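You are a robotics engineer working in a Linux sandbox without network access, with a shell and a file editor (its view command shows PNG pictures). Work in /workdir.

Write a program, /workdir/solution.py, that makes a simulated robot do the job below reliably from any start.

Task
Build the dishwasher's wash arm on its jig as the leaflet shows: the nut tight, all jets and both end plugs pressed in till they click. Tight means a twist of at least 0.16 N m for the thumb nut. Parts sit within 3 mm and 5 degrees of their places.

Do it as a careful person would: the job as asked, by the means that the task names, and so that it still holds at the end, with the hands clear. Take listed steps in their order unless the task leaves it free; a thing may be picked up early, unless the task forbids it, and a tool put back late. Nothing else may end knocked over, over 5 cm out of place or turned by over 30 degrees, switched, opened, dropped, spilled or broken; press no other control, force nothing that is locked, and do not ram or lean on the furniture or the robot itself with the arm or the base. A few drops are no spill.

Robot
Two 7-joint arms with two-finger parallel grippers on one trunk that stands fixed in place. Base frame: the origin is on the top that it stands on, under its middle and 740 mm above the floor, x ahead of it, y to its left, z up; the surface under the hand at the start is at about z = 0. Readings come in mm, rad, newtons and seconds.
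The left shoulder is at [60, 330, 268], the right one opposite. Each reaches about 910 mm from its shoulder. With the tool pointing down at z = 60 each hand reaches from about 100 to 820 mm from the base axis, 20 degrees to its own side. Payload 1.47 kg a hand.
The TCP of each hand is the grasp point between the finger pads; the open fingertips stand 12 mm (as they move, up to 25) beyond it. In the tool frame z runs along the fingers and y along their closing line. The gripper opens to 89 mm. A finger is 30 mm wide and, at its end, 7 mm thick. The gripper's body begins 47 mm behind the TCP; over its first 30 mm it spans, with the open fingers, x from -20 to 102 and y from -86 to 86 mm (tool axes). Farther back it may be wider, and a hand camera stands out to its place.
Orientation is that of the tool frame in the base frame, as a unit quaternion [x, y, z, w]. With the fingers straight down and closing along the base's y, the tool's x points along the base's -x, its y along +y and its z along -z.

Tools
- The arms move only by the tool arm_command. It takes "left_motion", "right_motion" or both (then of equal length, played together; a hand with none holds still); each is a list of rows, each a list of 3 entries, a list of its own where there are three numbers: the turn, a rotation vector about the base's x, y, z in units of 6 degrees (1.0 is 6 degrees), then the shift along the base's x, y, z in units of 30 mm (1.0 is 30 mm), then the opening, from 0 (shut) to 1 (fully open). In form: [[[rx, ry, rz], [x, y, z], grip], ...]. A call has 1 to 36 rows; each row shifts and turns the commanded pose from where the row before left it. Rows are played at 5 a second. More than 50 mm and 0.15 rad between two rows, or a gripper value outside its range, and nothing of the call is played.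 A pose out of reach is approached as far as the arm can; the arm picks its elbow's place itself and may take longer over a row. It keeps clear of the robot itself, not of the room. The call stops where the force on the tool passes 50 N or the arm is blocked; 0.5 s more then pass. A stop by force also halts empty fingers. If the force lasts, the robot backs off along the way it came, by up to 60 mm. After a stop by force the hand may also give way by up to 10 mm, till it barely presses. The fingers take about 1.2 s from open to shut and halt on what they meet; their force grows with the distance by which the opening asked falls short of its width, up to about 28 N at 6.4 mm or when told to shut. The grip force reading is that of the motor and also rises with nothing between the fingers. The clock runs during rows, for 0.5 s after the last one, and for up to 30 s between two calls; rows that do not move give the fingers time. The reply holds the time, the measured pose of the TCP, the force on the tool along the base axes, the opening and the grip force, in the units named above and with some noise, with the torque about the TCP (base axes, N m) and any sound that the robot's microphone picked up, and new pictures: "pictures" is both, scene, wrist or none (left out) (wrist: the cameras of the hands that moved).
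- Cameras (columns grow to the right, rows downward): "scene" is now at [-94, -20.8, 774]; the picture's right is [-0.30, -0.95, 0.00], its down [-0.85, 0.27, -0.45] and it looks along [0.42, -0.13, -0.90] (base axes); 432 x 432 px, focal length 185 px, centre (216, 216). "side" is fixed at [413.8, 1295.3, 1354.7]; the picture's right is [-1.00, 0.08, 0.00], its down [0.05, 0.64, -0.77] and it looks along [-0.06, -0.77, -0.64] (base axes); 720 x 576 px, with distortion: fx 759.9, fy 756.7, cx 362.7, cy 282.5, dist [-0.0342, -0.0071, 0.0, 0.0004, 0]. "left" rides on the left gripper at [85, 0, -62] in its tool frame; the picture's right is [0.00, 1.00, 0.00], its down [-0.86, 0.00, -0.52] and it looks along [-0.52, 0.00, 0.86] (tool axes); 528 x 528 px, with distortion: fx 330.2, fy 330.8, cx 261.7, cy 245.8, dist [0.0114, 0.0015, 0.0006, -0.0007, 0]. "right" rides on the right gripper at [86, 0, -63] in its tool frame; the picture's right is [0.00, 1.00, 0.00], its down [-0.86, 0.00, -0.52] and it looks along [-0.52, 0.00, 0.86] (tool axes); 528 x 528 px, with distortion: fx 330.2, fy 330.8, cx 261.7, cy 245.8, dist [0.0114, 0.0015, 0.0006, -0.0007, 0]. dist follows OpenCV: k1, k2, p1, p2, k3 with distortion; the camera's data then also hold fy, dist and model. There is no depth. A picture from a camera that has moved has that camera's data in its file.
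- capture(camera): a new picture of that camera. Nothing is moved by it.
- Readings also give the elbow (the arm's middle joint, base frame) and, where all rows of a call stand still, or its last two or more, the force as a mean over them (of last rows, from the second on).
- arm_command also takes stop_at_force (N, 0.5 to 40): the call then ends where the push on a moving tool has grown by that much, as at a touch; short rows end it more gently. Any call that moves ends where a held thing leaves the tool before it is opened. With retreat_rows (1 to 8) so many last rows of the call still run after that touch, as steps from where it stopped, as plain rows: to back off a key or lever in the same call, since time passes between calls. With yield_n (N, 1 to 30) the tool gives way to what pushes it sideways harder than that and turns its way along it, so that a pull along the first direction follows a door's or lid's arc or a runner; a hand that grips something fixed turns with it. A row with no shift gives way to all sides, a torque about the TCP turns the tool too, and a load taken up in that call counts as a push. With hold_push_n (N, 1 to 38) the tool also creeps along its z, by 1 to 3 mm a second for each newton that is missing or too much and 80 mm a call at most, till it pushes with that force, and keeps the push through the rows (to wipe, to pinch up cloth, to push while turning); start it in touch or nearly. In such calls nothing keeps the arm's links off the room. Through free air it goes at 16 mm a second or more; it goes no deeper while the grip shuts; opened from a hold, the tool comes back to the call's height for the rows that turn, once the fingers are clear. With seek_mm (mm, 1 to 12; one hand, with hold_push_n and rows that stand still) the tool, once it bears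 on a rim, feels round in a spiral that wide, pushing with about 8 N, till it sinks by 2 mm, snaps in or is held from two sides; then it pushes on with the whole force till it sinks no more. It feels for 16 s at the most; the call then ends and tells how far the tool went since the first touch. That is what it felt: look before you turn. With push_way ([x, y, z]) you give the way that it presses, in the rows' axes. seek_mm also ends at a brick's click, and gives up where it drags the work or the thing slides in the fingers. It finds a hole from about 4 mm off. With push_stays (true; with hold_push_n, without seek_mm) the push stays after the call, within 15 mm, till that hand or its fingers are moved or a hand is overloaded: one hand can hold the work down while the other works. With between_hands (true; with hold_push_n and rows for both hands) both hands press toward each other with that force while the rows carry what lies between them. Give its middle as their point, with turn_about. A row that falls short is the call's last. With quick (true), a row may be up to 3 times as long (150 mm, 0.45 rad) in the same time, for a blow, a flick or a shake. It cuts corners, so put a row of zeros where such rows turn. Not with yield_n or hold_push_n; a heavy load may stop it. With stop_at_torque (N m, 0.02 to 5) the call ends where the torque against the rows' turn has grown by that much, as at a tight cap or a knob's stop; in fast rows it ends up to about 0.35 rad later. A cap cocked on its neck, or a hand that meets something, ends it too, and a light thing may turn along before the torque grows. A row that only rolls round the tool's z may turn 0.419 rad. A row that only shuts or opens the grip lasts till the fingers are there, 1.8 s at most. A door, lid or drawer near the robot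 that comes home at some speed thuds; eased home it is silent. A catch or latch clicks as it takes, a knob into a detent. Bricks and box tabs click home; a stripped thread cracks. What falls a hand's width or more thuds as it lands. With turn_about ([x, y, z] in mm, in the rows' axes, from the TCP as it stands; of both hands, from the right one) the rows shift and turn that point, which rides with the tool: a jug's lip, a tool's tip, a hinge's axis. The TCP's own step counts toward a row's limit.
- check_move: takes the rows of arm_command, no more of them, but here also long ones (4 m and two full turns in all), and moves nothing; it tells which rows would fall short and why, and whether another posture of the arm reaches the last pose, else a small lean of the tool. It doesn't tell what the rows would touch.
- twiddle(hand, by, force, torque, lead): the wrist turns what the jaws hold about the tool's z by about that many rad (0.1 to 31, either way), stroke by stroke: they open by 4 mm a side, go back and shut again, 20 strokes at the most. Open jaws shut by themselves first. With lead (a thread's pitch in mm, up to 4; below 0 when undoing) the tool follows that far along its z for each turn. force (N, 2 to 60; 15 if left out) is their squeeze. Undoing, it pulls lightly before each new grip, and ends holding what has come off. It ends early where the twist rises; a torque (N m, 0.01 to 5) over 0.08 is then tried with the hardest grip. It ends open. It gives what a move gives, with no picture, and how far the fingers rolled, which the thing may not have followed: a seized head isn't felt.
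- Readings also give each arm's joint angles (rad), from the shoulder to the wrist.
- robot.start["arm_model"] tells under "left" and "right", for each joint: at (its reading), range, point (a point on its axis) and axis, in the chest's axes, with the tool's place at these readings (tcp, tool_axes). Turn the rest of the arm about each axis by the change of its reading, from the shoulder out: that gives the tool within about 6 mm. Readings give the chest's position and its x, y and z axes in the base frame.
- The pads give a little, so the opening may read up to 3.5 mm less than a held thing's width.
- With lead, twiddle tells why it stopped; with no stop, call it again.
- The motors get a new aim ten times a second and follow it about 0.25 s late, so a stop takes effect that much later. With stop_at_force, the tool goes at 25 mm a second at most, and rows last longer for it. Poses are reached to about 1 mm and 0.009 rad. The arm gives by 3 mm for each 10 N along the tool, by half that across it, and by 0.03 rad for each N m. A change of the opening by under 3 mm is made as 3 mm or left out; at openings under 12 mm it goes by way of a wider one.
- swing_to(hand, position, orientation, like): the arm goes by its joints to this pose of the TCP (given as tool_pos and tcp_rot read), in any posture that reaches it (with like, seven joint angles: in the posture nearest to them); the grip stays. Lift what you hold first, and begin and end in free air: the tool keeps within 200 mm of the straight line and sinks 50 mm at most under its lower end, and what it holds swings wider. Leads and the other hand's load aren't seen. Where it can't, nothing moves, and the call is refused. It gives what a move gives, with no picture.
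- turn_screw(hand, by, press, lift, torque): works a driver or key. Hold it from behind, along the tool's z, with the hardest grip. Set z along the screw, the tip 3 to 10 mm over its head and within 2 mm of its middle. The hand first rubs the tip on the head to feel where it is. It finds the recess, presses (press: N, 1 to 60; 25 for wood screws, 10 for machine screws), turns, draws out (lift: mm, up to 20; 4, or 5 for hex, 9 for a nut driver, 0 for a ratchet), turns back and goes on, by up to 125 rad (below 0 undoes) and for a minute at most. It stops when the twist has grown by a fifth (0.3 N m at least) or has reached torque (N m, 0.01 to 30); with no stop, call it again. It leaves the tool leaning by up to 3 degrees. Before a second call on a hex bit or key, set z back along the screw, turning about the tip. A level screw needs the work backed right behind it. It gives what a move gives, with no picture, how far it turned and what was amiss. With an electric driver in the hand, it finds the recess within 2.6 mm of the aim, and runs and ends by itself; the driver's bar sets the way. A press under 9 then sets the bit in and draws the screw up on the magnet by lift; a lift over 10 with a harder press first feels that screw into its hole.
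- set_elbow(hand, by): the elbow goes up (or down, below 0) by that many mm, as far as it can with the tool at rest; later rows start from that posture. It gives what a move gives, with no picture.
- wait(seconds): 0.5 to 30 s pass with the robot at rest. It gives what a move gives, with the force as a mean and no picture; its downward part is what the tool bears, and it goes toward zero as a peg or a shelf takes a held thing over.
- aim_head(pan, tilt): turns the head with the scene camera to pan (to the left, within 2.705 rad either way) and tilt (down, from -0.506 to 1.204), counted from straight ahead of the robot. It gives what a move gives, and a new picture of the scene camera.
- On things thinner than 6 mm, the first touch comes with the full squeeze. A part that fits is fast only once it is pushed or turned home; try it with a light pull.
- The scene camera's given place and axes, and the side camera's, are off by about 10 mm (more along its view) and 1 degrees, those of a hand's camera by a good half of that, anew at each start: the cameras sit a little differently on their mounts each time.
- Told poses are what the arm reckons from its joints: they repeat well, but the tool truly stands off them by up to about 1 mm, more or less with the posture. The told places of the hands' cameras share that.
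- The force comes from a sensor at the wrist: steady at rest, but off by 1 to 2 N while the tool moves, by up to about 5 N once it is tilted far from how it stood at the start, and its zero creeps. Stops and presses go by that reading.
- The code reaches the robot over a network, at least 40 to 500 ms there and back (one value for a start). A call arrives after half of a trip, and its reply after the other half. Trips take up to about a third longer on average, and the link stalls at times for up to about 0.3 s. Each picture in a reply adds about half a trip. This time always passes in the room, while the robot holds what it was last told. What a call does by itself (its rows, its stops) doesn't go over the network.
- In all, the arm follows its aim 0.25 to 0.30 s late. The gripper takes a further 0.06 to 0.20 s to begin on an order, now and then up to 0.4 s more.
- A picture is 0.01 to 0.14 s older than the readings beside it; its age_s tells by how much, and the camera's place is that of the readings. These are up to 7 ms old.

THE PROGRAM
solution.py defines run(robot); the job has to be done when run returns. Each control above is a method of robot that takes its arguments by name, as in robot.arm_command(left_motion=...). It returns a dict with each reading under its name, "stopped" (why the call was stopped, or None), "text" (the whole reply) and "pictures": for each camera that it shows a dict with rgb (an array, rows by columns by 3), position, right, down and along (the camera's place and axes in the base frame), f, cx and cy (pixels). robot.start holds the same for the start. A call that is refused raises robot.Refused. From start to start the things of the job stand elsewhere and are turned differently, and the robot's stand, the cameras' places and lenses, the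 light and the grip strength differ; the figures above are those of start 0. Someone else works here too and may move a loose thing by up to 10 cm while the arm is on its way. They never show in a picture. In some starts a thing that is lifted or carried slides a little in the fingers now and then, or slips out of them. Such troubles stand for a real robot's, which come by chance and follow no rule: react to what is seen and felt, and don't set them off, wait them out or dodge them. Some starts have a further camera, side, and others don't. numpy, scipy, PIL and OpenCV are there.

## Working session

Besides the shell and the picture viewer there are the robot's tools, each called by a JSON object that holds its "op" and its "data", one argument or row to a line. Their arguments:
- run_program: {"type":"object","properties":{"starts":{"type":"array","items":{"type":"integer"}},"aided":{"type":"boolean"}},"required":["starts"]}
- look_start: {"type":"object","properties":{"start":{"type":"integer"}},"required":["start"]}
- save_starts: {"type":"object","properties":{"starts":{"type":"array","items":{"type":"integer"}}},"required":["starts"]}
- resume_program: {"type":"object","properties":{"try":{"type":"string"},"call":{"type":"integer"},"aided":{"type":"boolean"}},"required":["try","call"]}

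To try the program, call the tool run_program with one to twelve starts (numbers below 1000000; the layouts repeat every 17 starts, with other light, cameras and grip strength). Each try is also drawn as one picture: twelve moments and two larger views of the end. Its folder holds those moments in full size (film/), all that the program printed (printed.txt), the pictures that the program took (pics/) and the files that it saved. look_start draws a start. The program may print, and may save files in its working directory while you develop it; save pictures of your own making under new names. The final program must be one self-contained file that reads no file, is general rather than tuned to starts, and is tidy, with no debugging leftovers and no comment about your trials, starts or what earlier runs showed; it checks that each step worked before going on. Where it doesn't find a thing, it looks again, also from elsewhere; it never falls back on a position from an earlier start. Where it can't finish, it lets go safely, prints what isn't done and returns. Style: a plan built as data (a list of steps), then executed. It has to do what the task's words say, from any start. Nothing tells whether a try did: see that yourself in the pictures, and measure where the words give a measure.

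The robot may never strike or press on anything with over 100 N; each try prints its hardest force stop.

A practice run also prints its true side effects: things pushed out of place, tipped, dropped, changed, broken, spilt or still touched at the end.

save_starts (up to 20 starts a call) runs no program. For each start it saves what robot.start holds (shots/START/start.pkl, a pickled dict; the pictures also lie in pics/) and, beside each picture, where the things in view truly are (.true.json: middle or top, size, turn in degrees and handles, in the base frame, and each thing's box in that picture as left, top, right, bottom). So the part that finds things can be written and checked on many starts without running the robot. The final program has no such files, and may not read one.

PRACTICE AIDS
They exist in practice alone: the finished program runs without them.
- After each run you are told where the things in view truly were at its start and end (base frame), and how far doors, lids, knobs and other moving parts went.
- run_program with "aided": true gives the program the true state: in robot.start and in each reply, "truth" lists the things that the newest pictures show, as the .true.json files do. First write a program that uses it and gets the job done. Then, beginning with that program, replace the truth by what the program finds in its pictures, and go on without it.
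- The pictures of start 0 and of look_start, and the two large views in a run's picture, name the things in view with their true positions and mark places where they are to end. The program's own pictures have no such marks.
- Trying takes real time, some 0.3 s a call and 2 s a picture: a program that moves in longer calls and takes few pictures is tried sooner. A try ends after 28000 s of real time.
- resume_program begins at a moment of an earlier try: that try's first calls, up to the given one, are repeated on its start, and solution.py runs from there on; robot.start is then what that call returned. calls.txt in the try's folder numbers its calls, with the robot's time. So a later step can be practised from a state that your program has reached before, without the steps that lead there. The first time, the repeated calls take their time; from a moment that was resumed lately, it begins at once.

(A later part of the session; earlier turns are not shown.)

```bash
cd /workdir && cat dev/p3.py
```

```text
# --------------------------------------------------------------------------------------- vision

def brush(radius):
    return cv2.getStructuringElement(cv2.MORPH_ELLIPSE, (2 * radius + 1, 2 * radius + 1))


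class View:
    """A picture from a hand's camera, balanced so that the work top is white."""

    def __init__(self, picture, tool, width, mount):
        u, _, vt = np.linalg.svd(np.array([picture[k] for k in ("right", "down", "along")]).T)
        self.told, self.tool = Pose(picture["position"], u @ vt), tool
        self.focal = np.array([picture["f"], picture.get("fy", picture["f"])])
        self.centre = np.array([picture["cx"], picture["cy"]]) - 0.5
        self.lens = np.array(picture.get("dist", np.zeros(5)), float)
        rgb = cv2.GaussianBlur(picture["rgb"].astype(np.float32), (0, 0), 0.8)
        grey = rgb.mean(2)
        low, high = np.percentile(grey, [60, 90])
        rgb /= np.median(rgb[(grey >= low) & (grey <= high)], 0)
        red, green, blue = np.moveaxis(rgb, 2, 0)
        self.light = rgb.mean(2)
        self.warmth = (red - blue) / (3 * self.light + 0.15)
        self.greenness = (green - (red + blue) / 2) / (3 * self.light + 0.15)
        self.ground = cv2.morphologyEx(self.light, cv2.MORPH_CLOSE, np.ones((71, 71), np.uint8))
        boxes = finger_boxes(width) + [((-20, -52, -70), (37, 52, -47))]
        self.gripper = [tool(corners(*box)) for box in boxes]
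        self.remount(mount)

    def remount(self, mount):
        """Corrects the camera's told place by a shift and a turn in its own axes."""
        self.camera = self.told * Pose(mount[:3], turn(mount[3:6]))
        self.local = self.camera.inverse()
        self.calibrated = mount.any()

    @property
    def fingers(self):
        """The pixels that the hand itself covers."""
        return self.paint(self.gripper, 4 if self.calibrated else 16)

    def distort(self, flat):
        k1, k2, p1, p2, k3 = self.lens
        x, y = np.clip(flat[..., 0], -1.2, 1.2), np.clip(flat[..., 1], -1.2, 1.2)
        r = x * x + y * y
        radial = r * (k1 + r * (k2 + r * k3))
        return np.stack([x * radial + 2 * p1 * x * y + p2 * (r + 2 * x * x),
                         y * radial + p1 * (r + 2 * y * y) + 2 * p2 * x * y], -1)

    def project(self, points):
        q = self.local(points)
        flat = q[..., :2] / np.maximum(q[..., 2:], 5)
        return (flat + self.distort(flat)) * self.focal + self.centre

    def on_level(self, pixels, z):
        """Where the rays through the pixels meet a level plane."""
        flat = seen = (np.asarray(pixels, float) - self.centre) / self.focal
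        for _ in range(4):
            flat = seen - self.distort(flat)
        ray = np.concatenate([flat, np.ones_like(flat[..., :1])], -1) @ self.camera.R.T
        return self.camera.p + ray * (z - self.camera.p[2]) / np.minimum(ray[..., 2:], -0.05)

    def area(self, pixels, middle, z):
        """The area that a patch of pixels covers on a level plane."""
        spot, right, down = self.on_level(middle + [[0, 0], [1, 0], [0, 1]], z)
        return pixels.sum() * np.linalg.norm(np.cross(right - spot, down - spot))

    def paint(self, pieces, grow=0):
        """The pixels that convex pieces cover."""
        mask = np.zeros(self.light.shape, np.uint8)
        for piece in pieces:
            ahead = piece[self.local(piece)[:, 2] > 5]
            if len(ahead):
                hull = cv2.convexHull(np.round(self.project(ahead) * 4).astype(np.int32))
                cv2.fillConvexPoly(mask, hull, 1, shift=2)
        return cv2.dilate(mask, brush(grow)) > 0

    def shows(self, pixels, hidden):
        """Which of the pixels lie in the picture and are not hidden."""
        limit = np.array(hidden.shape[::-1]) - 4
        column, row = np.clip(np.round(pixels), 0, limit).astype(int).T
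        return ((pixels > 3) & (pixels < limit)).all(-1) & ~hidden[row, column]

    def evidence(self, colour):
        """An image that is positive on things of this colour."""
        if colour == "black":
            coloured = np.maximum(np.abs(self.warmth) - 0.075, self.greenness - 0.065)
            return 0.41 - self.light / np.maximum(self.ground, 0.7) - 20 * np.maximum(coloured, 0)
        return {"blue": np.minimum(-self.warmth - 0.135, 0.2 - 4 * self.greenness),
                "orange": self.warmth - 0.2, "brown": self.warmth - 0.075,
                "green": self.greenness - 0.065}[colour]


def blobs(mask, smallest):
    """The box (left, top, width, height), middle and pixels of each patch in a mask."""
    _, labels, stats, middles = cv2.connectedComponentsWithStats(mask.astype(np.uint8))
    return [(stats[k, :4], middles[k], labels == k)
            for k in range(1, len(stats)) if stats[k, 4] >= smallest]


def outline(view, pieces, pose):
    """Points of a model that lie on its outline in a view, with the outward normals there."""
    flats = [view.project(pose(piece)).astype(np.float32) for piece in pieces]
    hulls = [cv2.convexHull(flat, returnPoints=False)[:, 0] for flat in flats]
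    anchors, normals = [], []
    for piece, flat, hull in zip(pieces, flats, hulls):
        others = [f[h] for f, h in zip(flats, hulls) if f is not flat]
        for a, b in zip(hull, np.roll(hull, -1)):
            edge = flat[b] - flat[a]
            normal = np.array([edge[1], -edge[0]]) / (np.linalg.norm(edge) + 1e-6)
            normal *= np.sign(normal @ (flat[a] - flat.mean(0)))
            count = min(int(np.linalg.norm(edge) / 3) + 1, 30)
            for k in (np.arange(count) + 0.5) / count:
                pixel = tuple(map(float, flat[a] + k * edge))
                if all(cv2.pointPolygonTest(other, pixel, True) < -1.5 for other in others):
                    anchors.append(piece[a] + k * (piece[b] - piece[a]))
                    normals.append(normal)
    return np.reshape(anchors, (-1, 3)), np.reshape(normals, (-1, 2))


def visible_outline(view, pieces, pose, hidden):
    """The points of an outline that can be seen, their pixels and normals, and the full count."""
    anchors, normals = outline(view, pieces, pose)
    pixels = view.project(pose(anchors))
    seen = view.shows(pixels + 2 * normals, hidden) & view.shows(pixels - 2 * normals, hidden)
    return anchors[seen], pixels[seen], normals[seen], len(anchors)


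def sample(image, pixels):
    return map_coordinates(image, [pixels[..., 1], pixels[..., 0]], order=1, mode="nearest")


def steepest_fall(image, pixels, normals, reach):
    """Along each normal, the nearby point where the image falls most steeply."""
    steps = np.arange(-reach - 1, reach + 1.01, 0.25)
    values = sample(image, pixels[:, None] + steps[None, :, None] * normals[:, None])
    fall = values[:, :-8] - values[:, 8:]
    peak = np.maximum(fall - 0.7 * fall.max(1, keepdims=True), 0) + 1e-9
    peak *= np.abs(np.arange(fall.shape[1]) - fall.argmax(1)[:, None]) <= 5
    return pixels + normals * (peak @ steps[4:-4] / peak.sum(1))[:, None]


def fit_outline(sights, pieces, pose_of, start, reaches=(4, 2, 2), spread=30.0):
    """Fits a model to the edges in some views.

    Each sight is a view, an image that is high inside the model, and the pixels to ignore.
    `pose_of` gives the model's pose for some values, which begin at `start` and are expected
    within `spread` of zero. Returns the values and the share of the outline that agrees.
    """
    values, agreement = np.array(start, float), 0.0
    for reach in reaches:
        marks, total = [], 0
        for view, image, hidden in sights:
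            pose = pose_of(values)
            anchors, pixels, normals, count = visible_outline(view, pieces, pose, hidden)
            total += count
            if len(anchors) >= 6:
                marks.append((view, anchors, normals, steepest_fall(image, pixels, normals, reach)))
        if not marks:
            return values, 0.0

        def misfit(x):
            trial, blur = pose_of(x[:-1]), x[-1]
            gaps = [((view.project(trial(anchors)) - edges) * normals).sum(1) + blur
                    for view, anchors, normals, edges in marks]
            return np.concatenate(gaps + [x[:-1] / spread, x[-1:]])

        result = least_squares(misfit, [*values, 0], loss="cauchy", f_scale=0.8, max_nfev=25)
        values = result.x[:-1]
        agreement = (np.abs(result.fun[:-len(result.x)]) < 1.0).sum() / total
    return values, agreement


def sight_hole(view, pose, radius):
    """The true middle of a dark hole that is expected in the xy plane of a pose, or None."""
    values, agreement = fit_outline([(view, -view.light, view.fingers)], [disc(radius)],
                                    lambda x: pose * Pose([*x, 0]), [0, 0], (3, 2))
    return pose([*values, 0]) if agreement > 0.7 else None


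# The wash arm is known by its row of holes.

def hole_pose(arm, y):
    return arm * Pose([0, y, WASH_ARM.height])


def dark_spots(view, top, least_area, least_fill):
    """The places at a height of the dark patches that may be holes, in the order of their y."""
    dark = (view.light < 0.55 * view.ground) & ~view.fingers
    spots = [view.on_level(middle, top) for (_, _, width, height), middle, pixels in blobs(dark, 15)
             if least_area < view.area(pixels, middle, top) < 230
             and pixels.sum() > least_fill * width * height]
    return np.reshape(sorted(spots, key=lambda spot: spot[1]), (-1, 3))


def find_hole_row(view, top, near=None, askew=False):
    """Looks for the row of holes at about a height.

    Returns the pose of its middle and the spot of each hole seen. A row that is `askew` may
    look stretched and warped.
    """
    if askew:
        spots, stretch = dark_spots(view, top, 15, 0.35), 0.25
    else:
        spots, stretch = dark_spots(view, top, 30, 0.55), 0.06 if view.calibrated else 0.18
    ys, warps = np.array(sorted(ARM_HOLES)), np.linspace(-0.2, 0.2, 9) if askew else [0]
    row, seen, best = None, {}, 3.4 if near else 6.0
    for (a, b), (first, last) in itertools.product(itertools.combinations(spots, 2),
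                                                   itertools.combinations(ys, 2)):
        misfit = abs(np.linalg.norm(b - a) / (last - first) - 1)
        shares = (ys - first) / (last - first)
        for warp in warps if last - first >= 100 and misfit < stretch else ():
            holes = a + np.outer(shares * (1 + warp) / (1 + warp * shares), b - a)
            gaps = np.linalg.norm(holes[:, None] - spots, axis=2)
            score = np.maximum(1 - (gaps.min(1) / 4) ** 2, 0).sum() - misfit
            stray = level_distance(holes[4], near.p) if near else 0
            if score > best and stray < (20 if view.calibrated else 30):
                sign = -1 if near and near.R[:, 1] @ (b - a) < 0 else 1
                row, best = flat_pose(*holes[4], bearing(sign * (b - a)) - 90), score
                seen = {sign * y: spots[gap.argmin()] for y, gap in zip(ys, gaps) if gap.min() < 4}
    return row, seen


def find_wash_arm(view, level, near=None):
    """The pose of the wash arm if it lies flat at a level, and the pixel of each hole seen."""
    row, spots = find_hole_row(view, level + WASH_ARM.height, near)
    middles = {y: sight_hole(view, Pose(spot), ARM_HOLES[y]) for y, spot in spots.items()}
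    seen = {y: view.project(middle) for y, middle in middles.items() if middle is not None}
    return (row.at_height(level), seen) if len(seen) >= 3 else (None, {})


def find_wash_arm_askew(view):
    """The pose of the wash arm if it leans on something or stands on its edge, or None."""
    row, spots = find_hole_row(view, 40, askew=True)
    if len(spots) < 7:
        return None

    def pose_of(x):
        return row * Pose(x[:3], turn([x[3], 0, x[4]]))

    def holes_seen(face):
        middles = [sight_hole(view, face * Pose([0, y, 0]), ARM_HOLES[y]) for y in spots]
        return sum(middle is not None for middle in middles)

    holes, pixels = [[0, y, 0] for y in spots], view.project(list(spots.values()))
    fit = least_squares(lambda x: (view.project(pose_of(x)(holes)) - pixels).ravel(), np.zeros(5))
    face = pose_of(fit.x)
    if abs(face.p[2] - WASH_ARM.radius) < 3:
        sideways = 90 * np.sign(face.inverse()(view.camera.p)[0])
        face = max(face, face * Pose(R=turn([0, sideways, 0])), key=holes_seen)
    return face * Pose(-WASH_ARM.height * UP) if np.abs(fit.fun).max() < 1.5 else None


def adjust(sightings, arm, mount, free_mount):
    """Fits the wash arm's pose, and the camera's mount if it is free, to the holes seen.

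    Returns the pose, the mount and the typical misfit in pixels.
    """
    def unpack(x):
        return (flat_pose(*(arm.p + x[:3]), bearing(arm.R[:, 0]) + x[3]),
                x[4:] if free_mount else mount)

    def misfit(x):
        pose, mounted = unpack(x)
        parts = [x[2:3] * (1.5 if free_mount else 20), x[4:7] / 30, x[7:] / 3]
        for view, seen in sightings:
            view.remount(mounted)
            holes = pose([[0, y, WASH_ARM.height] for y in seen])
            parts.append((view.project(holes) - list(seen.values())).ravel())
        return np.concatenate(parts)

    start = np.concatenate([np.zeros(4), mount if free_mount else []])
    best = least_squares(misfit, start, loss="soft_l1", f_scale=0.5).x
    return *unpack(best), np.percentile(np.abs(misfit(best)), 75)


# The jig is a dark plate with a bright collar in its middle.

COLLAR_FACE = np.concatenate([disc(COLLAR_RADIUS, z) for z in (COLLAR_TOP - 0.5, COLLAR_TOP)])
SPINDLE = np.concatenate([disc(7, z) for z in (COLLAR_TOP, SPINDLE_TOP)])


def find_plate(views, around):
    """The rough pose of the jig's plate from several views of the place round a point, or None."""
    grid, offsets = level_grid([*around[:2], PLATE_TOP], 400, 2.0), level_grid([0, 0, 0], 180, 2.0)
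    votes, count = np.zeros((2, *grid.shape[:2]), np.float32)
    for view in views:
        pixels = view.project(grid.reshape(-1, 3))
        seen = view.shows(pixels, view.fingers).reshape(votes.shape)
        light = sample(view.light, pixels).reshape(votes.shape)
        votes += seen * np.where(light < 0.42, 1, -1)
        count += seen
    votes /= np.maximum(count, 1)
    found = []
    for yaw in range(-90, 90, 3):
        x, y, _ = np.abs(np.moveaxis(offsets @ turn(yaw * UP), 2, 0))
        plate = (x < 40) & (y < 160) & (np.hypot(x, y) > 28)
        border = (x < 54) & (y < 174) & ((x > 44) | (y > 164))
        scores = cv2.filter2D(votes, -1, np.float32(plate / plate.sum() - border / 5000))
        _, score, _, (column, row) = cv2.minMaxLoc(scores)
        found.append((score, flat_pose(*grid[row, column, :2], 0, yaw)))
    score, pose = max(found, key=lambda pair: pair[0])
    return pose if score >= 0.9 else None


def find_jig(views, around):
    """The jig's pose, with its direction from the plate and its place from the collar, or None."""
    rough = find_plate(views, around)
    if rough is None:
        return None

    def plate_pose(x):
        return rough * flat_pose(x[0], x[1], 0, x[2])

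    sights = [(view, -view.light, view.fingers) for view in views]
    jig = plate_pose(fit_outline(sights, [corners(*PLATE)], plate_pose, [0, 0, 0], (8, 4, 2))[0])
    sights = [(view, view.light, view.fingers | view.paint([jig(SPINDLE)], 1)) for view in views]
    moved, agreement = fit_outline(sights, [COLLAR_FACE], lambda x: jig * Pose(x), [0, 0, 0])
    return jig * Pose(moved) if agreement > 0.3 else None


# The leaflet is known by its pictures of a blue and an orange jet, which stand side by side.

ICON_HEIGHT, ICON_GAP = 116.0, 79.5
BLUE_ICON = np.array([59.0, 135.0, 0.0])


def icons(view, colour):
    """The places of the whole patches of a colour that have the size of a jet's picture."""
    rim = np.pad(view.fingers[2:-2, 2:-2], 2, constant_values=True)
    return [view.on_level(middle, ICON_HEIGHT)
            for (_, _, width, height), middle, pixels in blobs(view.evidence(colour) > 0.03, 60)
            if pixels.sum() > 0.55 * width * height and not (pixels & rim).any()
            and 200 < view.area(pixels, middle, ICON_HEIGHT) < 600]


def find_leaflet(views, arm):
    """The pose of the middle of the lower edge of the leaflet behind the wash arm, or None."""
    found = []
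    for view in views:
        for blue, orange in itertools.product(icons(view, "blue"), icons(view, "orange")):
            yaw = wrap(bearing(blue - orange) - 90)
            foot = blue - turn(yaw * UP) @ BLUE_ICON
            behind_arm = foot[0] - arm.p[0] > 120 and abs(foot[1] - arm.p[1]) < 300
            if abs(np.linalg.norm(blue - orange) - ICON_GAP) < 9 and abs(yaw) < 35 and behind_arm:
                found.append([*foot[:2], 0, yaw])
    return flat_pose(*np.median(found, 0)) if found else None


# Small parts are known by their colour and outline.

def resting_poses(kind, level):
    """The ways in which a part can rest at a level, each with a handicap if it is unusual."""
    poses = [Pose((level + kind.stem) * UP)]
    if kind is not RING:
        poses.append(Pose((level + kind.height) * UP, turn([180, 0, 0])))
    if kind in JETS and level in HOLED_LEVELS:
        poses.append(Pose(level * UP))
    poses += [Pose((level + kind.radius) * UP, turn_onto(UP, heading(yaw)))
              for yaw in range(0, 180 if kind is RING else 360, 15)]
    return [(pose, 0.08 * (Part(kind, pose).upset and kind not in JETS)) for pose in poses]


def best_of_each_stance(ranked, count):
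    """The first few of each stance from a list whose entries begin with a pose."""
    return [entry for stance in (0, 90, 180)
            for entry in [entry for entry in ranked if entry[0].stance == stance][:count]]


def pieces_in_sight(kind, pose):
    """The pieces of a part, without the stem if that is down a hole."""
    in_hole = pose.stance == 0 and any(abs(pose.p[2] - level) < 3 for level in HOLED_LEVELS)
    return kind.pieces()[:1] if in_hole else kind.pieces()


class Scan:
    """The pixels of a view that have the colour of one kind of part.

    What lies on the `ignored` solids does not count; the `screens` may hide a lower part.
    """

    def __init__(self, view, kind, ignored, screens):
        self.view, self.kind, self.image = view, kind, view.evidence(kind.colour)
        self.blind = view.fingers | view.paint([s.hull for s in ignored], 2)
        mask = cv2.morphologyEx(np.uint8((self.image > 0) & ~self.blind), cv2.MORPH_OPEN, brush(1))
        self.mask = binary_fill_holes(mask) & ~self.blind
        self.cover = np.zeros(mask.shape, np.float32)
        for solid in sorted(screens, key=lambda solid: solid.high[2]):
            self.cover[view.paint([solid.hull], 2)] = solid.high[2]

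    def hidden(self, height):
        """The pixels that tell nothing about a part whose middle is at a height."""
        return self.blind | ((self.cover > height) & ~self.mask)

    def silhouette(self, pose, grow=0):
        return self.view.paint([pose(piece) for piece in pieces_in_sight(self.kind, pose)], grow)

    def size(self, point):
        """The part's radius in pixels, were it at a point."""
        return self.view.focal[0] * self.kind.radius / max(self.view.local(point)[2], 20)

    def match(self, pose):
        """How well the pixels agree with a part in a pose, and the share of it in sight."""
        middle = pose(self.kind.middle)
        pixel, size = self.view.project(middle), self.size(middle)
        if (pixel < size).any() or (pixel > np.array(self.mask.shape[::-1]) - size).any():
            return 0.0, 0.0
        model = self.silhouette(pose)
        shown = model & ~self.hidden(middle[2])
        around = np.zeros(model.shape, np.uint8)
        cv2.circle(around, tuple(map(int, pixel)), int(2.8 * size), 1, -1)
        either = shown | (self.mask & (around > 0))
        return (np.count_nonzero(shown & self.mask) / (np.count_nonzero(either) + 1),
                np.count_nonzero(shown) / (np.count_nonzero(model) + 1))

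    def guesses(self, levels):
        """For each patch of a fitting size, the resting poses that cover it best."""
        for (left, top, width, height), middle, pixels in blobs(self.mask, 50):
            size = self.size(self.view.on_level(middle, 10))
            too_warm = self.kind is RING and np.median(self.view.warmth[pixels]) > 0.3
            cut_off = pixels[[0, -1]].any() or pixels[:, [0, -1]].any()
            if too_warm or cut_off or not 1 < max(width, height) / size < 7:
                continue
            margin, play = int(3 * size) + 4, int(size) + 1
            window = np.s_[max(top - margin, 0):top + height + margin,
                           max(left - margin, 0):left + width + margin]
            trials = []
            for level in levels(lambda z: self.view.on_level(middle, z)):
                votes = np.where(pixels, 1, np.where(self.hidden(level + 4), 0, -1))
                votes = np.float32(np.pad(votes[window], play))
                for pose, handicap in resting_poses(self.kind, level):
                    model = self.silhouette(self.placed(pose, middle))[window]
                    scores = cv2.matchTemplate(votes, np.float32(model), cv2.TM_CCORR)
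                    best = middle + cv2.minMaxLoc(scores)[3] - play
                    trials.append((self.placed(pose, best), handicap))
            trials.sort(key=lambda trial: -self.match(trial[0])[0])
            yield from best_of_each_stance(trials, 3)

    def placed(self, pose, pixel):
        """A pose, slid on its level until the part's middle shows at a pixel."""
        middle = pose(self.kind.middle)
        return pose.shifted(self.view.on_level(pixel, middle[2]) - middle)

    def marking(self, pose):
        """Between -1 and 1: whether the face in sight looks right; 0 if that cannot be told.

        A jet has a dark nozzle on top, and the nut has a steel boss underneath.
        """
        view, top = self.view, pose * Pose(self.kind.height * UP)
        facing = unit(view.camera.p - top.p) @ pose.axis
        if self.match(pose)[1] < 0.7:
            return 0.0
        if self.kind in JETS and facing > 0.4:
            inner, outer, around = (sample(view.light, view.project(top(disc(radius))))
                                    for radius in (0.5, 1.2, 3.3))
            return np.clip(10 * (0.87 - min(*inner, *outer) / np.percentile(around, 15)), -1, 1)
        if self.kind is NUT and abs(facing) > 0.3:
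            face = top if facing > 0 else pose
            return np.mean(np.sign(facing * sample(self.image, view.project(face(disc(7))))))
        return 0.0


def joint_match(scans, pose):
    """The match of a pose over several scans, each weighted by how much of the part it shows."""
    matches, shares = np.array([scan.match(pose) for scan in scans]).T
    return matches @ shares ** 2 / max(shares @ shares, 0.4)


def refine(scans, rough):
    """Fits a resting pose to the edges in the scans.

    Returns it, and a bonus for the details that bear it out: its markings, or for a black part
    a crisp outline, which a shadow does not have.
    """
    kind = scans[0].kind
    pieces = pieces_in_sight(kind, rough)

    def pose_of(x):
        return Pose(rough.p + [x[0], x[1], 0], turn(x[2] * rough.lying * UP) @ rough.R)

    sights = [(scan.view, scan.image, scan.hidden(rough(kind.middle)[2]))
              for scan in scans if scan.match(rough)[1] > 0.3]
    pose = pose_of(fit_outline(sights, pieces, pose_of, [0, 0, 0])[0])
    if kind is not PLUG:
        return pose, 0.15 * np.mean([scan.marking(pose) for scan in scans])
    crisp = []
    for view, image, hidden in sights:
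        _, pixels, normals, _ = visible_outline(view, pieces, pose, hidden)
        near, far = (sample(image, pixels - k * normals) - sample(image, pixels + k * normals)
                     for k in (1.5, 4.5))
        crisp += list(near > 0.5 * far + 0.02)
    return pose, 0.6 * np.mean(crisp or [0])


def find_parts(scans, levels, expected=()):
    """The parts that the scans agree on, as (match, pose), the best match first.

    `levels` tells the surfaces along a line of sight. Poses that are `expected` are preferred,
    and a single scan, which cannot tell heights, keeps to their heights.
    """
    kind, found = scans[0].kind, []
    guesses = [(pose, -0.05) for pose in expected]
    for pose, handicap in itertools.chain(*(scan.guesses(levels) for scan in scans)):
        rises = [abs(pose.p[2] - other.p[2]) for other in expected
                 if np.linalg.norm(pose.p - other.p) < 25 and pose.axis @ other.axis > 0.85]
        if rises and min(rises) < 2:
            guesses.append((pose, -0.05))
        elif not rises or len(scans) > 1:
            guesses.append((pose, handicap))
    while guesses:
        rated = [(pose, handicap, joint_match(scans, pose) - handicap)
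                 for pose, handicap in guesses]
        rated.sort(key=lambda rating: -rating[2])
        leader, _, best = rated[0]
        if best < 0.5:
            break
        close = [(pose, handicap) for pose, handicap, score in rated
                 if score > best - 0.25 and np.linalg.norm(pose.p - leader.p) < 30]
        close.sort(key=lambda guess: guess[0] not in expected)
        rivals = []
        for rough, handicap in best_of_each_stance(close, 3):
            pose, bonus = refine(scans, rough)
            rivals.append((joint_match(scans, pose) + bonus - handicap, pose))
        pose = max(rivals, key=lambda rival: rival[0])[1]
        found.append((joint_match(scans, pose), pose))
        for scan in scans:
            explained = scan.silhouette(pose, 3)
            scan.blind, scan.mask = scan.blind | explained, scan.mask & ~explained
        guesses = [(pose, handicap) for pose, handicap, score in rated[1:] if score > 0.3]
    return sorted(found, key=lambda pair: -pair[0])
```

```bash
cd /workdir && sed -n 1,470p dev/p4.py
```

```text
# ------------------------------------------------------------------------------------ the bench

class Bench:
    """What is known of the things on the work top."""

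    def __init__(self, kinds):
        self.parts = [Part(kind) for kind in kinds]
        self.arm = next(part for part in self.parts if part.kind is WASH_ARM)
        self.jig = None
        self.jig_solids, self.leaflet, self.tray, self.clutter, self.wall = [], [], [], [], []

    def having(self, state, kind=None):
        return [part for part in self.parts if part.state == state and kind in (None, part.kind)]

    def part_solids(self, *without):
        return [solid for part in self.parts if part.state != "lost" and part not in without
                for solid in part.solids()]

    def solids(self, *without):
        """All obstacles that stand on the work top, but for some parts."""
        fixed = ROBOT_SOLIDS + self.jig_solids + self.leaflet + self.tray + self.clutter + self.wall
        return fixed + self.part_solids(*without)

    def assembly(self):
        """The room that the finished wash arm takes up."""
        return [Solid(self.jig, (-20, -ARM_END, ARM_SEAT), (20, ARM_END, ARM_TOP + 16)),
                Solid(self.jig, (-27, -90, ARM_SEAT), (27, 90, NUT_SEAT + NUT.height))]

    def scans(self, views, kind, *without):
        """Scans for one kind of part, in which the other known things are not mistaken for it."""
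        printed, stand = self.leaflet[:1], self.leaflet[1:]
        screens = ROBOT_SOLIDS + self.jig_solids + self.tray + stand + self.part_solids(*without)
        if kind is PLUG:
            return [Scan(view, kind, printed + screens, []) for view in views]
        alike = (RING, ORANGE_JET) if kind in (RING, ORANGE_JET) else (kind,)
        unlike = [part for part in self.parts if part.kind not in alike]
        ignored = printed + self.part_solids(*unlike, *self.having("fitted", RING), *without)
        return [Scan(view, kind, ignored, screens) for view in views]

    def levels(self, point_at):
        """The heights of the surfaces that a line of sight meets; `point_at` follows that line."""
        tops = {PLATE_TOP: self.jig_solids[:1], TRAY_TOP: self.tray,
                ARM_TOP: self.arm.solids() if self.arm.state == "fitted" else []}
        found = [level for level, solids in tops.items()
                 if clearance(point_at(level + 8)[None] - 9 * UP, solids) < 2
                 and level_distance(point_at(level + 8), self.jig.p) > 14]
        spot = point_at(8)
        in_reach = spot[0] > 0 and any(np.linalg.norm(spot - p) < REACH for p in SHOULDERS.values())
        if in_reach and clearance(spot[None], self.jig_solids[:1] + self.tray + self.leaflet) > 0:
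            found.append(0.0)
        return found

    def seat(self, kind, y):
        """The place of a jet on top of the wash arm, or of a plug in one of its ends."""
        if kind is PLUG:
            outward = turn_onto(UP, [0, np.sign(y), 0])
            return self.arm.pose * Pose([0, y, WASH_ARM.height / 2], outward)
        return hole_pose(self.arm.pose, y)

    def perches(self, kind):
        """The poses in which a part may be on the spindle or in an end of the wash arm."""
        mounted = self.arm.state == "fitted"
        if kind is PLUG and mounted:
            return [self.seat(kind, end * (ARM_END + gap)) for end in (-1, 1) for gap in (0, 7)]
        levels = {NUT: (NUT_SEAT, SPINDLE_TOP - 3.5),
                  RING: (ARM_TOP if mounted else COLLAR_TOP, SPINDLE_SHOULDER, SPINDLE_TOP)}
        return [self.jig.shifted(level * UP) for level in levels.get(kind, ())]

    def note(self, part, pose):
        part.pose, part.state = pose, "loose"
        self.clutter = [solid for solid in self.clutter if part.distance_to(solid) > 0]

    def note_spindle(self, part):
        """Corrects the jig's place by a part that sits on its spindle."""
        self.jig = self.jig.toward(Pose(part.pose.p, self.jig.R).at_height(0), 0.5)

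    def note_clutter(self, views):
        """Takes dark things that do not belong to the job as obstacles."""
        grid = level_grid(self.jig.p + [0, 200, 25], 500, 10.0)
        dark, seen = np.zeros((2, *grid.shape[:2]))
        for scan in self.scans(views, PLUG):
            pixels = scan.view.project(grid.reshape(-1, 3))
            shown = scan.view.shows(pixels, scan.blind).reshape(seen.shape)
            dark += shown & map_coordinates(scan.mask, pixels.T[::-1], order=0).reshape(seen.shape)
            seen += shown
        for _, _, cells in blobs(dark > 0.7 * np.maximum(seen, 1), 12):
            (x, y), radius = cv2.minEnclosingCircle(np.float32(grid[cells][:, :2]))
            solid = post(Pose([x, y, 0]), radius + 5, 0, 65)
            if radius < 110 and all(part.distance_to(solid) > 15 for part in self.having("loose")):
                self.clutter.append(solid)

    def note_tray(self, jets):
        """Takes the place round some jets as their tray."""
        places = self.jig.inverse()([jet.pose.p for jet in jets])[:, :2]
        low, high = places.min(0) - TRAY_RIM, places.max(0) + TRAY_RIM
        self.tray = [Solid(self.jig, (*low, 0), (*high, TRAY_TOP))]
        self.clutter = [solid for solid in self.clutter if clearance(solid.hull, self.tray) > 15]

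    def free_spots(self, hand):
        """Open places on the work top for what a hand holds, those near and easy to reach first."""
        if hand.part.kind is WASH_ARM:
            return [self.jig([x, y, 0])
                    for y in (0, 50, -40, 120, 200) for x in (-115, -140, -170, -100)]
        solids, rated = self.solids(hand.part) + self.assembly(), []
        for x, y in itertools.product(range(-220, 61, 20), range(-160, 381, 20)):
            spot = self.jig([x, y, 0])
            room, span = clearance(spot + [[0, 0, 5], [0, 0, 45]], solids, 70), hand.span(spot)
            if room > 35 and 230 < span < REACH:
                cost = np.linalg.norm(spot - hand.pose.p) - 8 * room + 5 * max(320 - span, 0)
                rated.append((cost, spot))
        return [spot for _, spot in sorted(rated, key=lambda pair: pair[0])]


# --------------------------------------------------------------------------------------- grasps

APPROACH = 92.0
CARRY_HEIGHT = 46.0
TIP_GAP = 1.8
TURN_FROM, TURN_TO = -60.0, 30.0


@dataclass
class Grasp:
    """A tool pose, the least and greatest width that the fingers may meet, and their opening."""
    tool: Pose
    widths: tuple
    opening: float
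    cost: float

    @property
    def hover(self):
        return self.tool.shifted(-APPROACH * self.tool.axis)


def grasp_at(point, floor, yaw, pitch, offset, widths, gap, cost):
    """A grasp with the fingertips down at `floor`, and `point` at `offset` along the tool's x."""
    R = attitude(yaw, pitch)
    corner = min((R @ [x - offset, 0, 0])[2] for x in (-15, 15))
    depth = (point[2] + corner - floor) / -R[2, 2]
    tool = Pose(point - R @ [offset, 0, fingertip(widths[0]) - depth], R)
    return Grasp(tool, widths, widths[1] + 2 * gap, cost + abs(pitch) + 3 * (7 - gap))


def floor_under(part):
    """The height down to which the fingers may reach beside a part."""
    return part.pose(part.kind.pieces()[0])[:, 2].min() + TIP_GAP


def head_middle(part):
    return part.pose((part.kind.height - part.kind.taper) / 2 * UP)


def wash_arm_grasps(part):
    """Grasps across the wash arm's middle. They lean or stay high where the jig is in the way."""
    widths = (WASH_ARM.height if part.upset else 2 * WASH_ARM.radius,) * 2
    yaws = bearing(part.pose.R[:, 1]) + np.array([0, 180])
    for gap, rise, yaw, pitch in itertools.product((7, 4), (0, 4, 9), yaws, (0, -14, -28, -38)):
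        yield grasp_at(part.middle, part.middle[2] - 9 + rise, yaw, pitch, 0, widths, gap,
                       3 * rise + abs(wrap(yaw - 90)) / 9)


def fitting_grasps(part):
    """Grasps that leave free the faces on which a small part is fitted."""
    kind, floor, widths = part.kind, floor_under(part), (2 * part.kind.radius,) * 2
    for gap in (7, 3.5):
        if kind is PLUG:
            for yaw, offset in ((180, -17), (0, 17)):
                yield grasp_at(part.pose.p, floor, bearing(part.pose.axis) + yaw, 0, offset,
                               widths, gap, 20 * (offset > 0))
        else:
            rise, pitches = (2.2, (0,)) if kind is NUT else (0, (0, -12, -24))
            for yaw, pitch in itertools.product(range(0, 360, 15), pitches):
                yield grasp_at(part.pose(4 * UP), floor + rise, yaw, pitch, pitch / 2.4,
                               widths, gap, abs(wrap(yaw - 90)) / 15)


def edge_offset(point, floor, pitch, depth):
    """The offset with which leaning fingers come down to the floor and `depth` beyond a point."""
    slope = np.radians(abs(pitch))
    from_edge = (point[2] - floor - depth * np.cos(slope)) / np.sin(slope)
    return -np.sign(pitch) * min(from_edge - 15, 5)


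def fetching_grasps(part):
    """Grasps that are only good enough to take a small part to a better place."""
    kind, floor, lying = part.kind, floor_under(part), part.pose.lying
    anchors = [head_middle(part)]
    if lying and kind.stem:
        anchors += [part.pose(z * UP) for z in (kind.height - kind.taper - 1, 1 - kind.stem / 2)]
    for (rank, anchor), swing in itertools.product(enumerate(anchors), range(0, 360, 15)):
        yaw = swing + bearing(part.pose.axis) * lying
        side = heading(yaw + 90)
        across = part.pose(part.points()) @ side
        point = anchor + side * ((across.max() + across.min()) / 2 - anchor @ side)
        widths = (2 * kind.stem_radius or kind.height, across.max() - across.min())
        cost = 15 * rank + lying * (0 if swing % 180 == 0 else 10 if swing % 90 == 0 else 40)
        styles = [(0, 0, 0), (0, 11, 0), (0, -11, 0), (0, 11, 3.5), (0, -11, 3.5), (-7, 0, 1.5)]
        styles += [(pitch, edge_offset(point, floor, pitch, 4), 0) for pitch in (20, -20, -45, -62)]
        for gap, (pitch, offset, rise) in itertools.product((7, 3.5), styles):
            yield grasp_at(point, floor + rise, yaw, pitch, offset, widths, gap,
                           cost + abs(offset) + 4 * rise)


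def turning_grasps(part):
    """Grasps from which a quarter turn of the hand brings an upset part toward its proper rest."""
    point, floor = head_middle(part), floor_under(part)
    offset = edge_offset(point, floor, TURN_FROM, 2.2)
    for yaw in [bearing(part.pose.axis)] if part.pose.lying else range(0, 360, 15):
        yield grasp_at(point, floor, yaw, TURN_FROM, offset, (2 * part.kind.radius,) * 2, 7, 0)


def useful_grasps(part):
    """The grasps from which a part can be fitted, or else righted."""
    if part.kind is WASH_ARM:
        return [] if part.askew and not part.upset else wash_arm_grasps(part)
    return turning_grasps(part) if part.upset else fitting_grasps(part)


def awkwardness(hand, tool):
    """A cost for tool poses near the limits of the arm; infinite where it should not go."""
    roll = abs(hand.posture(tool)[0][6])
    strain = max(hand.strain(tool), hand.strain(tool.shifted(50 * UP)))
    if hand.span(tool.p) > REACH or strain > 0 or roll > 172:
        return np.inf
    other_shoulder = hand.shoulder * [1, -1, 1]
    crowding = 205 - level_distance(tool.p - WRIST_TO_TCP * tool.axis, other_shoulder)
    return 3 * max(roll - 150, 0) + max(crowding, 0)


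def rank_grasps(hand, part, grasps, solids):
    """The grasps that the hand has room for and has not often tried in vain, the best first."""
    ranked, bodies = [], {}
    near = [solid for solid in solids if part.distance_to(solid) < 330]
    for grasp in grasps:
        cost = grasp.cost + awkwardness(hand, grasp.tool)
        if cost == np.inf:
            continue
        if grasp.opening not in bodies:
            bodies[grasp.opening] = gripper_points(grasp.opening)
        points = grasp.tool(bodies[grasp.opening])
        raised = np.maximum(points, [-np.inf, -np.inf, floor_under(part) + 6.5])
        room = clearance(raised, near, 8)
        tried = sum(tool.error_to(grasp.tool)[1] < 20 for tool in part.tried_grasps)
        if room > 1 and clearance(points, near, 1) > 0.3 and tried < 4:
            ranked.append((cost + 5 * (8 - room) + 25 * tried, grasp))
    for _, grasp in sorted(ranked, key=lambda pair: pair[0]):
        way_in = [grasp.tool.toward(grasp.hover, share) for share in (0.15, 0.35, 0.6, 1)]
        body = bodies[grasp.opening]
        if all(hand.strain(pose) <= 0 and clearance(pose(body), near, 2) > 1 for pose in way_in):
            yield grasp


# -------------------------------------------------------------------------------------- the job

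PARKED = {"left": Pose([400, 420, 340], attitude(90)),
          "right": Pose([480, -500, 340], attitude(90))}
OVERVIEW = [Pose([x, y, z], attitude(0, pitch)) for x, y, z, pitch in (
    (410, 100, 320, -15), (220, 20, 300, -20), (250, -190, 290, -20), (330, -120, 320, 25))]
MORE_OVERVIEW = [Pose([x, y, z], attitude(yaw, pitch)) for x, y, z, yaw, pitch in (
    (330, 0, 340, 0, 25), (330, -240, 340, 0, 25), (280, -60, 340, 90, -25),
    (280, -260, 320, 90, -25))]
# Views as distance, yaw and pitch. A search counts the yaw from the line of the arm.
CALIBRATION_VIEWS = ((250, 45, 5), (260, 110, -28), (240, 180, -10), (250, 250, 0), (205, 90, -5),
                     (270, 140, 10), (270, 300, -15))
SEARCH_VIEWS = ((300, 120, -18), (300, 240, -18), (260, 180, 5), (260, 50, 5), (260, 310, 5),
                (300, 120, 10), (300, 240, 10))
GOOD_MATCH = 0.62
# The offsets at which a stem is tried round its hole: the nearest first, and the middle twice.
PROBES = sorted(((1.4 * i, 1.4 * j) for i in range(-2, 3) for j in range(-3, 4)),
                key=lambda probe: np.hypot(1.3 * probe[0], probe[1]))[:23]
PROBES.insert(3, (0, 0))
LANE = 76.0
NUT_TWIST, NUT_PITCH = 0.25, 1.25
MISHAPS = (Trouble, ValueError, LookupError, ArithmeticError, cv2.error)


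class Job:
    """The two hands at the bench, and everything that they can do there."""

    def __init__(self, robot, kinds):
        readings = dict(robot.start)
        self.hands = {side: Hand(robot, side, readings) for side in SHOULDERS}
        self.bench = Bench(kinds)
        self.attempt = 0

    # Getting about

    def low_routes(self, hand, goal):
        """Lists of stations that carry a part low, along a lane beside the jig, to a goal."""
        here, jig, top = hand.pose, self.bench.jig, max(hand.pose.p[2], goal.p[2])
        ways = [[here.toward(goal, max(1 - LANE / (level_distance(goal.p, here.p) + 1), 0)).p]]
        for x in (-LANE, LANE):
            first, last = (jig([x, jig.inverse()(pose.p)[1], 0]) for pose in (here, goal))
            ways += [[last], [first, last]]

        def cost(vias):
            legs = list(zip([here.p] + vias, vias + [goal.p]))
            nearest = min(hand.span(a + k * (b - a)) for a, b in legs for k in (0, 0.25, 0.5, 0.75))
            return sum(level_distance(a, b) for a, b in legs) + 5 * max(280 - nearest, 0)

        for *vias, last in sorted(ways, key=cost):
            low = [Pose(via, here.R) for via in vias] + [Pose(last, goal.R)]
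            yield ([pose.at_height(here.p[2]) for pose in low]
                   + [low[-1].at_height(top), goal.at_height(top), goal])

    def routes(self, hand, goal):
        """Lists of stations that lead to a goal, the lower and straighter ones first."""
        here, jig = hand.pose, self.bench.jig
        if hand.part:
            yield from self.low_routes(hand, goal)
        for level in (0, max(here.p[2], goal.p[2]), 150, 220, 340):
            start, end = (pose.at_height(max(level, pose.p[2])) for pose in (here, goal))
            upright = [Pose(pose.p, attitude(angles(pose.R)[0])) for pose in (start, end)]
            yield [start, end, goal]
            if min(start.axis @ -UP, end.axis @ -UP) < 0.95:
                yield [start, *upright, end, goal]
            if jig:
                over_jig = [Pose([jig.p[0], *pose.p[1:]], pose.R) for pose in upright]
                yield [start, *over_jig, end, goal]
            nearest = min(hand.path([start, end]), key=lambda pose: hand.span(pose.p))
            outward = heading(bearing(nearest.p - hand.shoulder))
            yield [start, nearest.shifted(max(400 - hand.span(nearest.p), 0) * outward), end, goal]

    def route(self, hand, goal):
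        """The poses along a free way to a goal, or None.

        Only what is close at the ends of the way may be passed closely.
        """
        solids, body = self.bench.solids(hand.part) + [WORK_TOP], hand.body()

        def arm_room(pose):
            return clearance(hand.forearm(pose), self.bench.leaflet, 67)

        if (hand.span(goal.p) > REACH or hand.strain(goal) > 0 or arm_room(goal) < 56
                or clearance(goal(body), solids, 1) < 1):
            return None
        ends = np.concatenate([hand.pose(body), goal(body)])
        gaps = [(solid, clearance(ends, [solid], 12)) for solid in solids]
        margins = [([solid], gap - 1) for solid, gap in gaps if gap < 12]
        margins.append(([solid for solid, gap in gaps if gap >= 12], 9))
        arm_margin = min(arm_room(hand.pose), arm_room(goal)) - 1
        most_strain = max(hand.strain(hand.pose), 0) + 1

        def is_free(pose):
            points = pose(body)
            return (hand.strain(pose) < most_strain and arm_room(pose) >= arm_margin
                    and all(clearance(points, group, room) >= room for group, room in margins))

        free = (hand.path(stations, 35 if hand.part else 45) for stations in self.routes(hand, goal)
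                if all(map(is_free, hand.path(stations, 20))))
        return next(filter(hand.can_follow, free), None)

    def travel(self, hand, goal):
        """Goes to a goal if there is a way, minding the elbow. Returns whether it did."""
        poses = self.route(hand, goal)
        if not poses:
            return False
        while poses:
            folded = [k for k, pose in enumerate(poses) if hand.strain(pose) > -70]
            count = max(folded[0], 4) if folded else len(poses)
            hand.follow(poses[:count])
            poses = poses[count:]
            room = clearance(hand.pose(hand.body()), self.bench.solids(hand.part), 30)
            if hand.elbow_out > 90 or room >= 30:
                hand.straighten()
        hand.go(goal)
        return True

    def must_travel(self, hand, goal):
        if not self.travel(hand, goal):
            raise Trouble(f"the {hand.side} hand found no free way")

    def draw_back(self, hand, height):
        """Lifts the hand's lowest point to a height, first backing out from under an overhang."""
        here, body, solids = hand.pose, hand.body(), self.bench.solids(hand.part)
        rise = max(height - here(body)[:, 2].min(), 0) * UP
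        room = min(clearance(here.shifted(k * rise)(body), solids, 2) for k in (0.4, 0.7, 1))
        if room < 1 and rise[2] > 1 and here.axis[2] > -0.95:
            here = here.shifted(-55 * here.axis)
            hand.go(here)
            rise = max(height - here(body)[:, 2].min(), 0) * UP
        hand.follow(hand.path([here.shifted(rise)], 35, unwind=False))

    def park(self, hand):
        if hand.pose.error_to(PARKED[hand.side])[0] > 10:
            self.must_travel(hand, PARKED[hand.side])

    def other(self, hand):
        return next(other for other in self.hands.values() if other is not hand)

    # Finding things

    def views(self, hand, poses):
        """Takes a picture from each of the poses that can be reached."""
        for pose in poses:
            hand.opening = FULL_OPENING
            if self.travel(hand, pose):
                yield hand.look()

    def two_views(self, hand, point, distance):
        """Pictures of a place from two sides, which differ from one attempt to the next."""
        outward = bearing(point - hand.shoulder) + (0, 0, 35, -35, 70)[self.attempt % 5]
        poses = [viewpoint(point, distance, outward + yaw, -8) for yaw in (120, 240, 180, 50, 310)]
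        return list(itertools.islice(self.views(hand, poses), 2))

    def calibrate(self, hand, views):
        """Fits the camera's mount and the wash arm's pose to the holes in these and more views."""
        arm = self.bench.arm
        aim = arm.pose(WASH_ARM.height * UP) + [45 if arm.state == "loose" else 15, 20, 0]
        poses = [viewpoint(aim, *view) for view in CALIBRATION_VIEWS]
        poses = [pose for pose in poses if hand.span(pose.p) > 270]
        views = views + list(itertools.islice(self.views(hand, poses), 5))
        sightings = [(view, find_wash_arm(view, arm.pose.p[2], arm.pose)[1]) for view in views]
        sightings = [(view, seen) for view, seen in sightings if seen]
        if len(sightings) < 3:
            raise Trouble("too few holes of the wash arm were seen")
        pose, mount, misfit = adjust(sightings, arm.pose, hand.mount, True)
        if misfit > 0.9:
            raise Trouble("the pictures of the wash arm do not agree")
        arm.pose, hand.mount = pose.at_height(arm.pose.p[2]), mount
        for view in views:
            view.remount(mount)
        return views

    def sight(self, hand, part, views, near=None):
        """The pose in which some pictures show a part, or None.

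        Without a pose that it must be `near`, a fair likeness anywhere will do.
        """
        if part.kind is WASH_ARM:
            for level in (0.0, ARM_SEAT):
                pose, seen = find_wash_arm(views[0], level, near)
                if seen:
                    pose, _, misfit = adjust([(views[0], seen)], pose, hand.mount, False)
                    if misfit < 1.2:
                        return pose.at_height(level)
            return find_wash_arm_askew(views[0])
        expected = [near] if near else []
        if not near or len(views) > 1:
            expected += self.bench.perches(part.kind)
        scans = self.bench.scans(views, part.kind, part)
        for match, pose in find_parts(scans, self.bench.levels, expected):
            if not near or (match > GOOD_MATCH and np.linalg.norm(pose.p - near.p) < 40):
                return pose
        return None

    def search(self, hand, part):
        """Looks for a lost part, first where it was last and then all over the work top."""
        last = part.pose or self.bench.jig.shifted([0, 200, 0])
        places = [self.bench.jig([x, y, 0]) for x in (-170, 40) for y in (-300, -90, 120, 330)]
        places.sort(key=lambda place: np.linalg.norm(place - last.p))
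        places.insert(0, last.at_height(0).p)
        poses = []
        for p, v in sorted(np.ndindex(len(places), len(SEARCH_VIEWS)), key=sum):
            distance, yaw, pitch = SEARCH_VIEWS[v]
            outward = bearing(places[p] - hand.shoulder)
            poses.append(viewpoint(places[p], distance, outward + yaw, pitch))
        for view in self.views(hand, poses):
            pose = self.sight(hand, part, [view])
            if pose and part.kind is not WASH_ARM:
                closer = self.two_views(hand, pose(part.kind.middle), 220)
                pose = self.sight(hand, part, closer or [view], pose)
            if pose:
                self.bench.note(part, pose)
                return
        raise DeadEnd(f"a {part.kind.name} is nowhere to be seen")

    def locate_all(self, hand, kind):
        for part in self.bench.having("lost", kind):
            self.search(hand, part)
```

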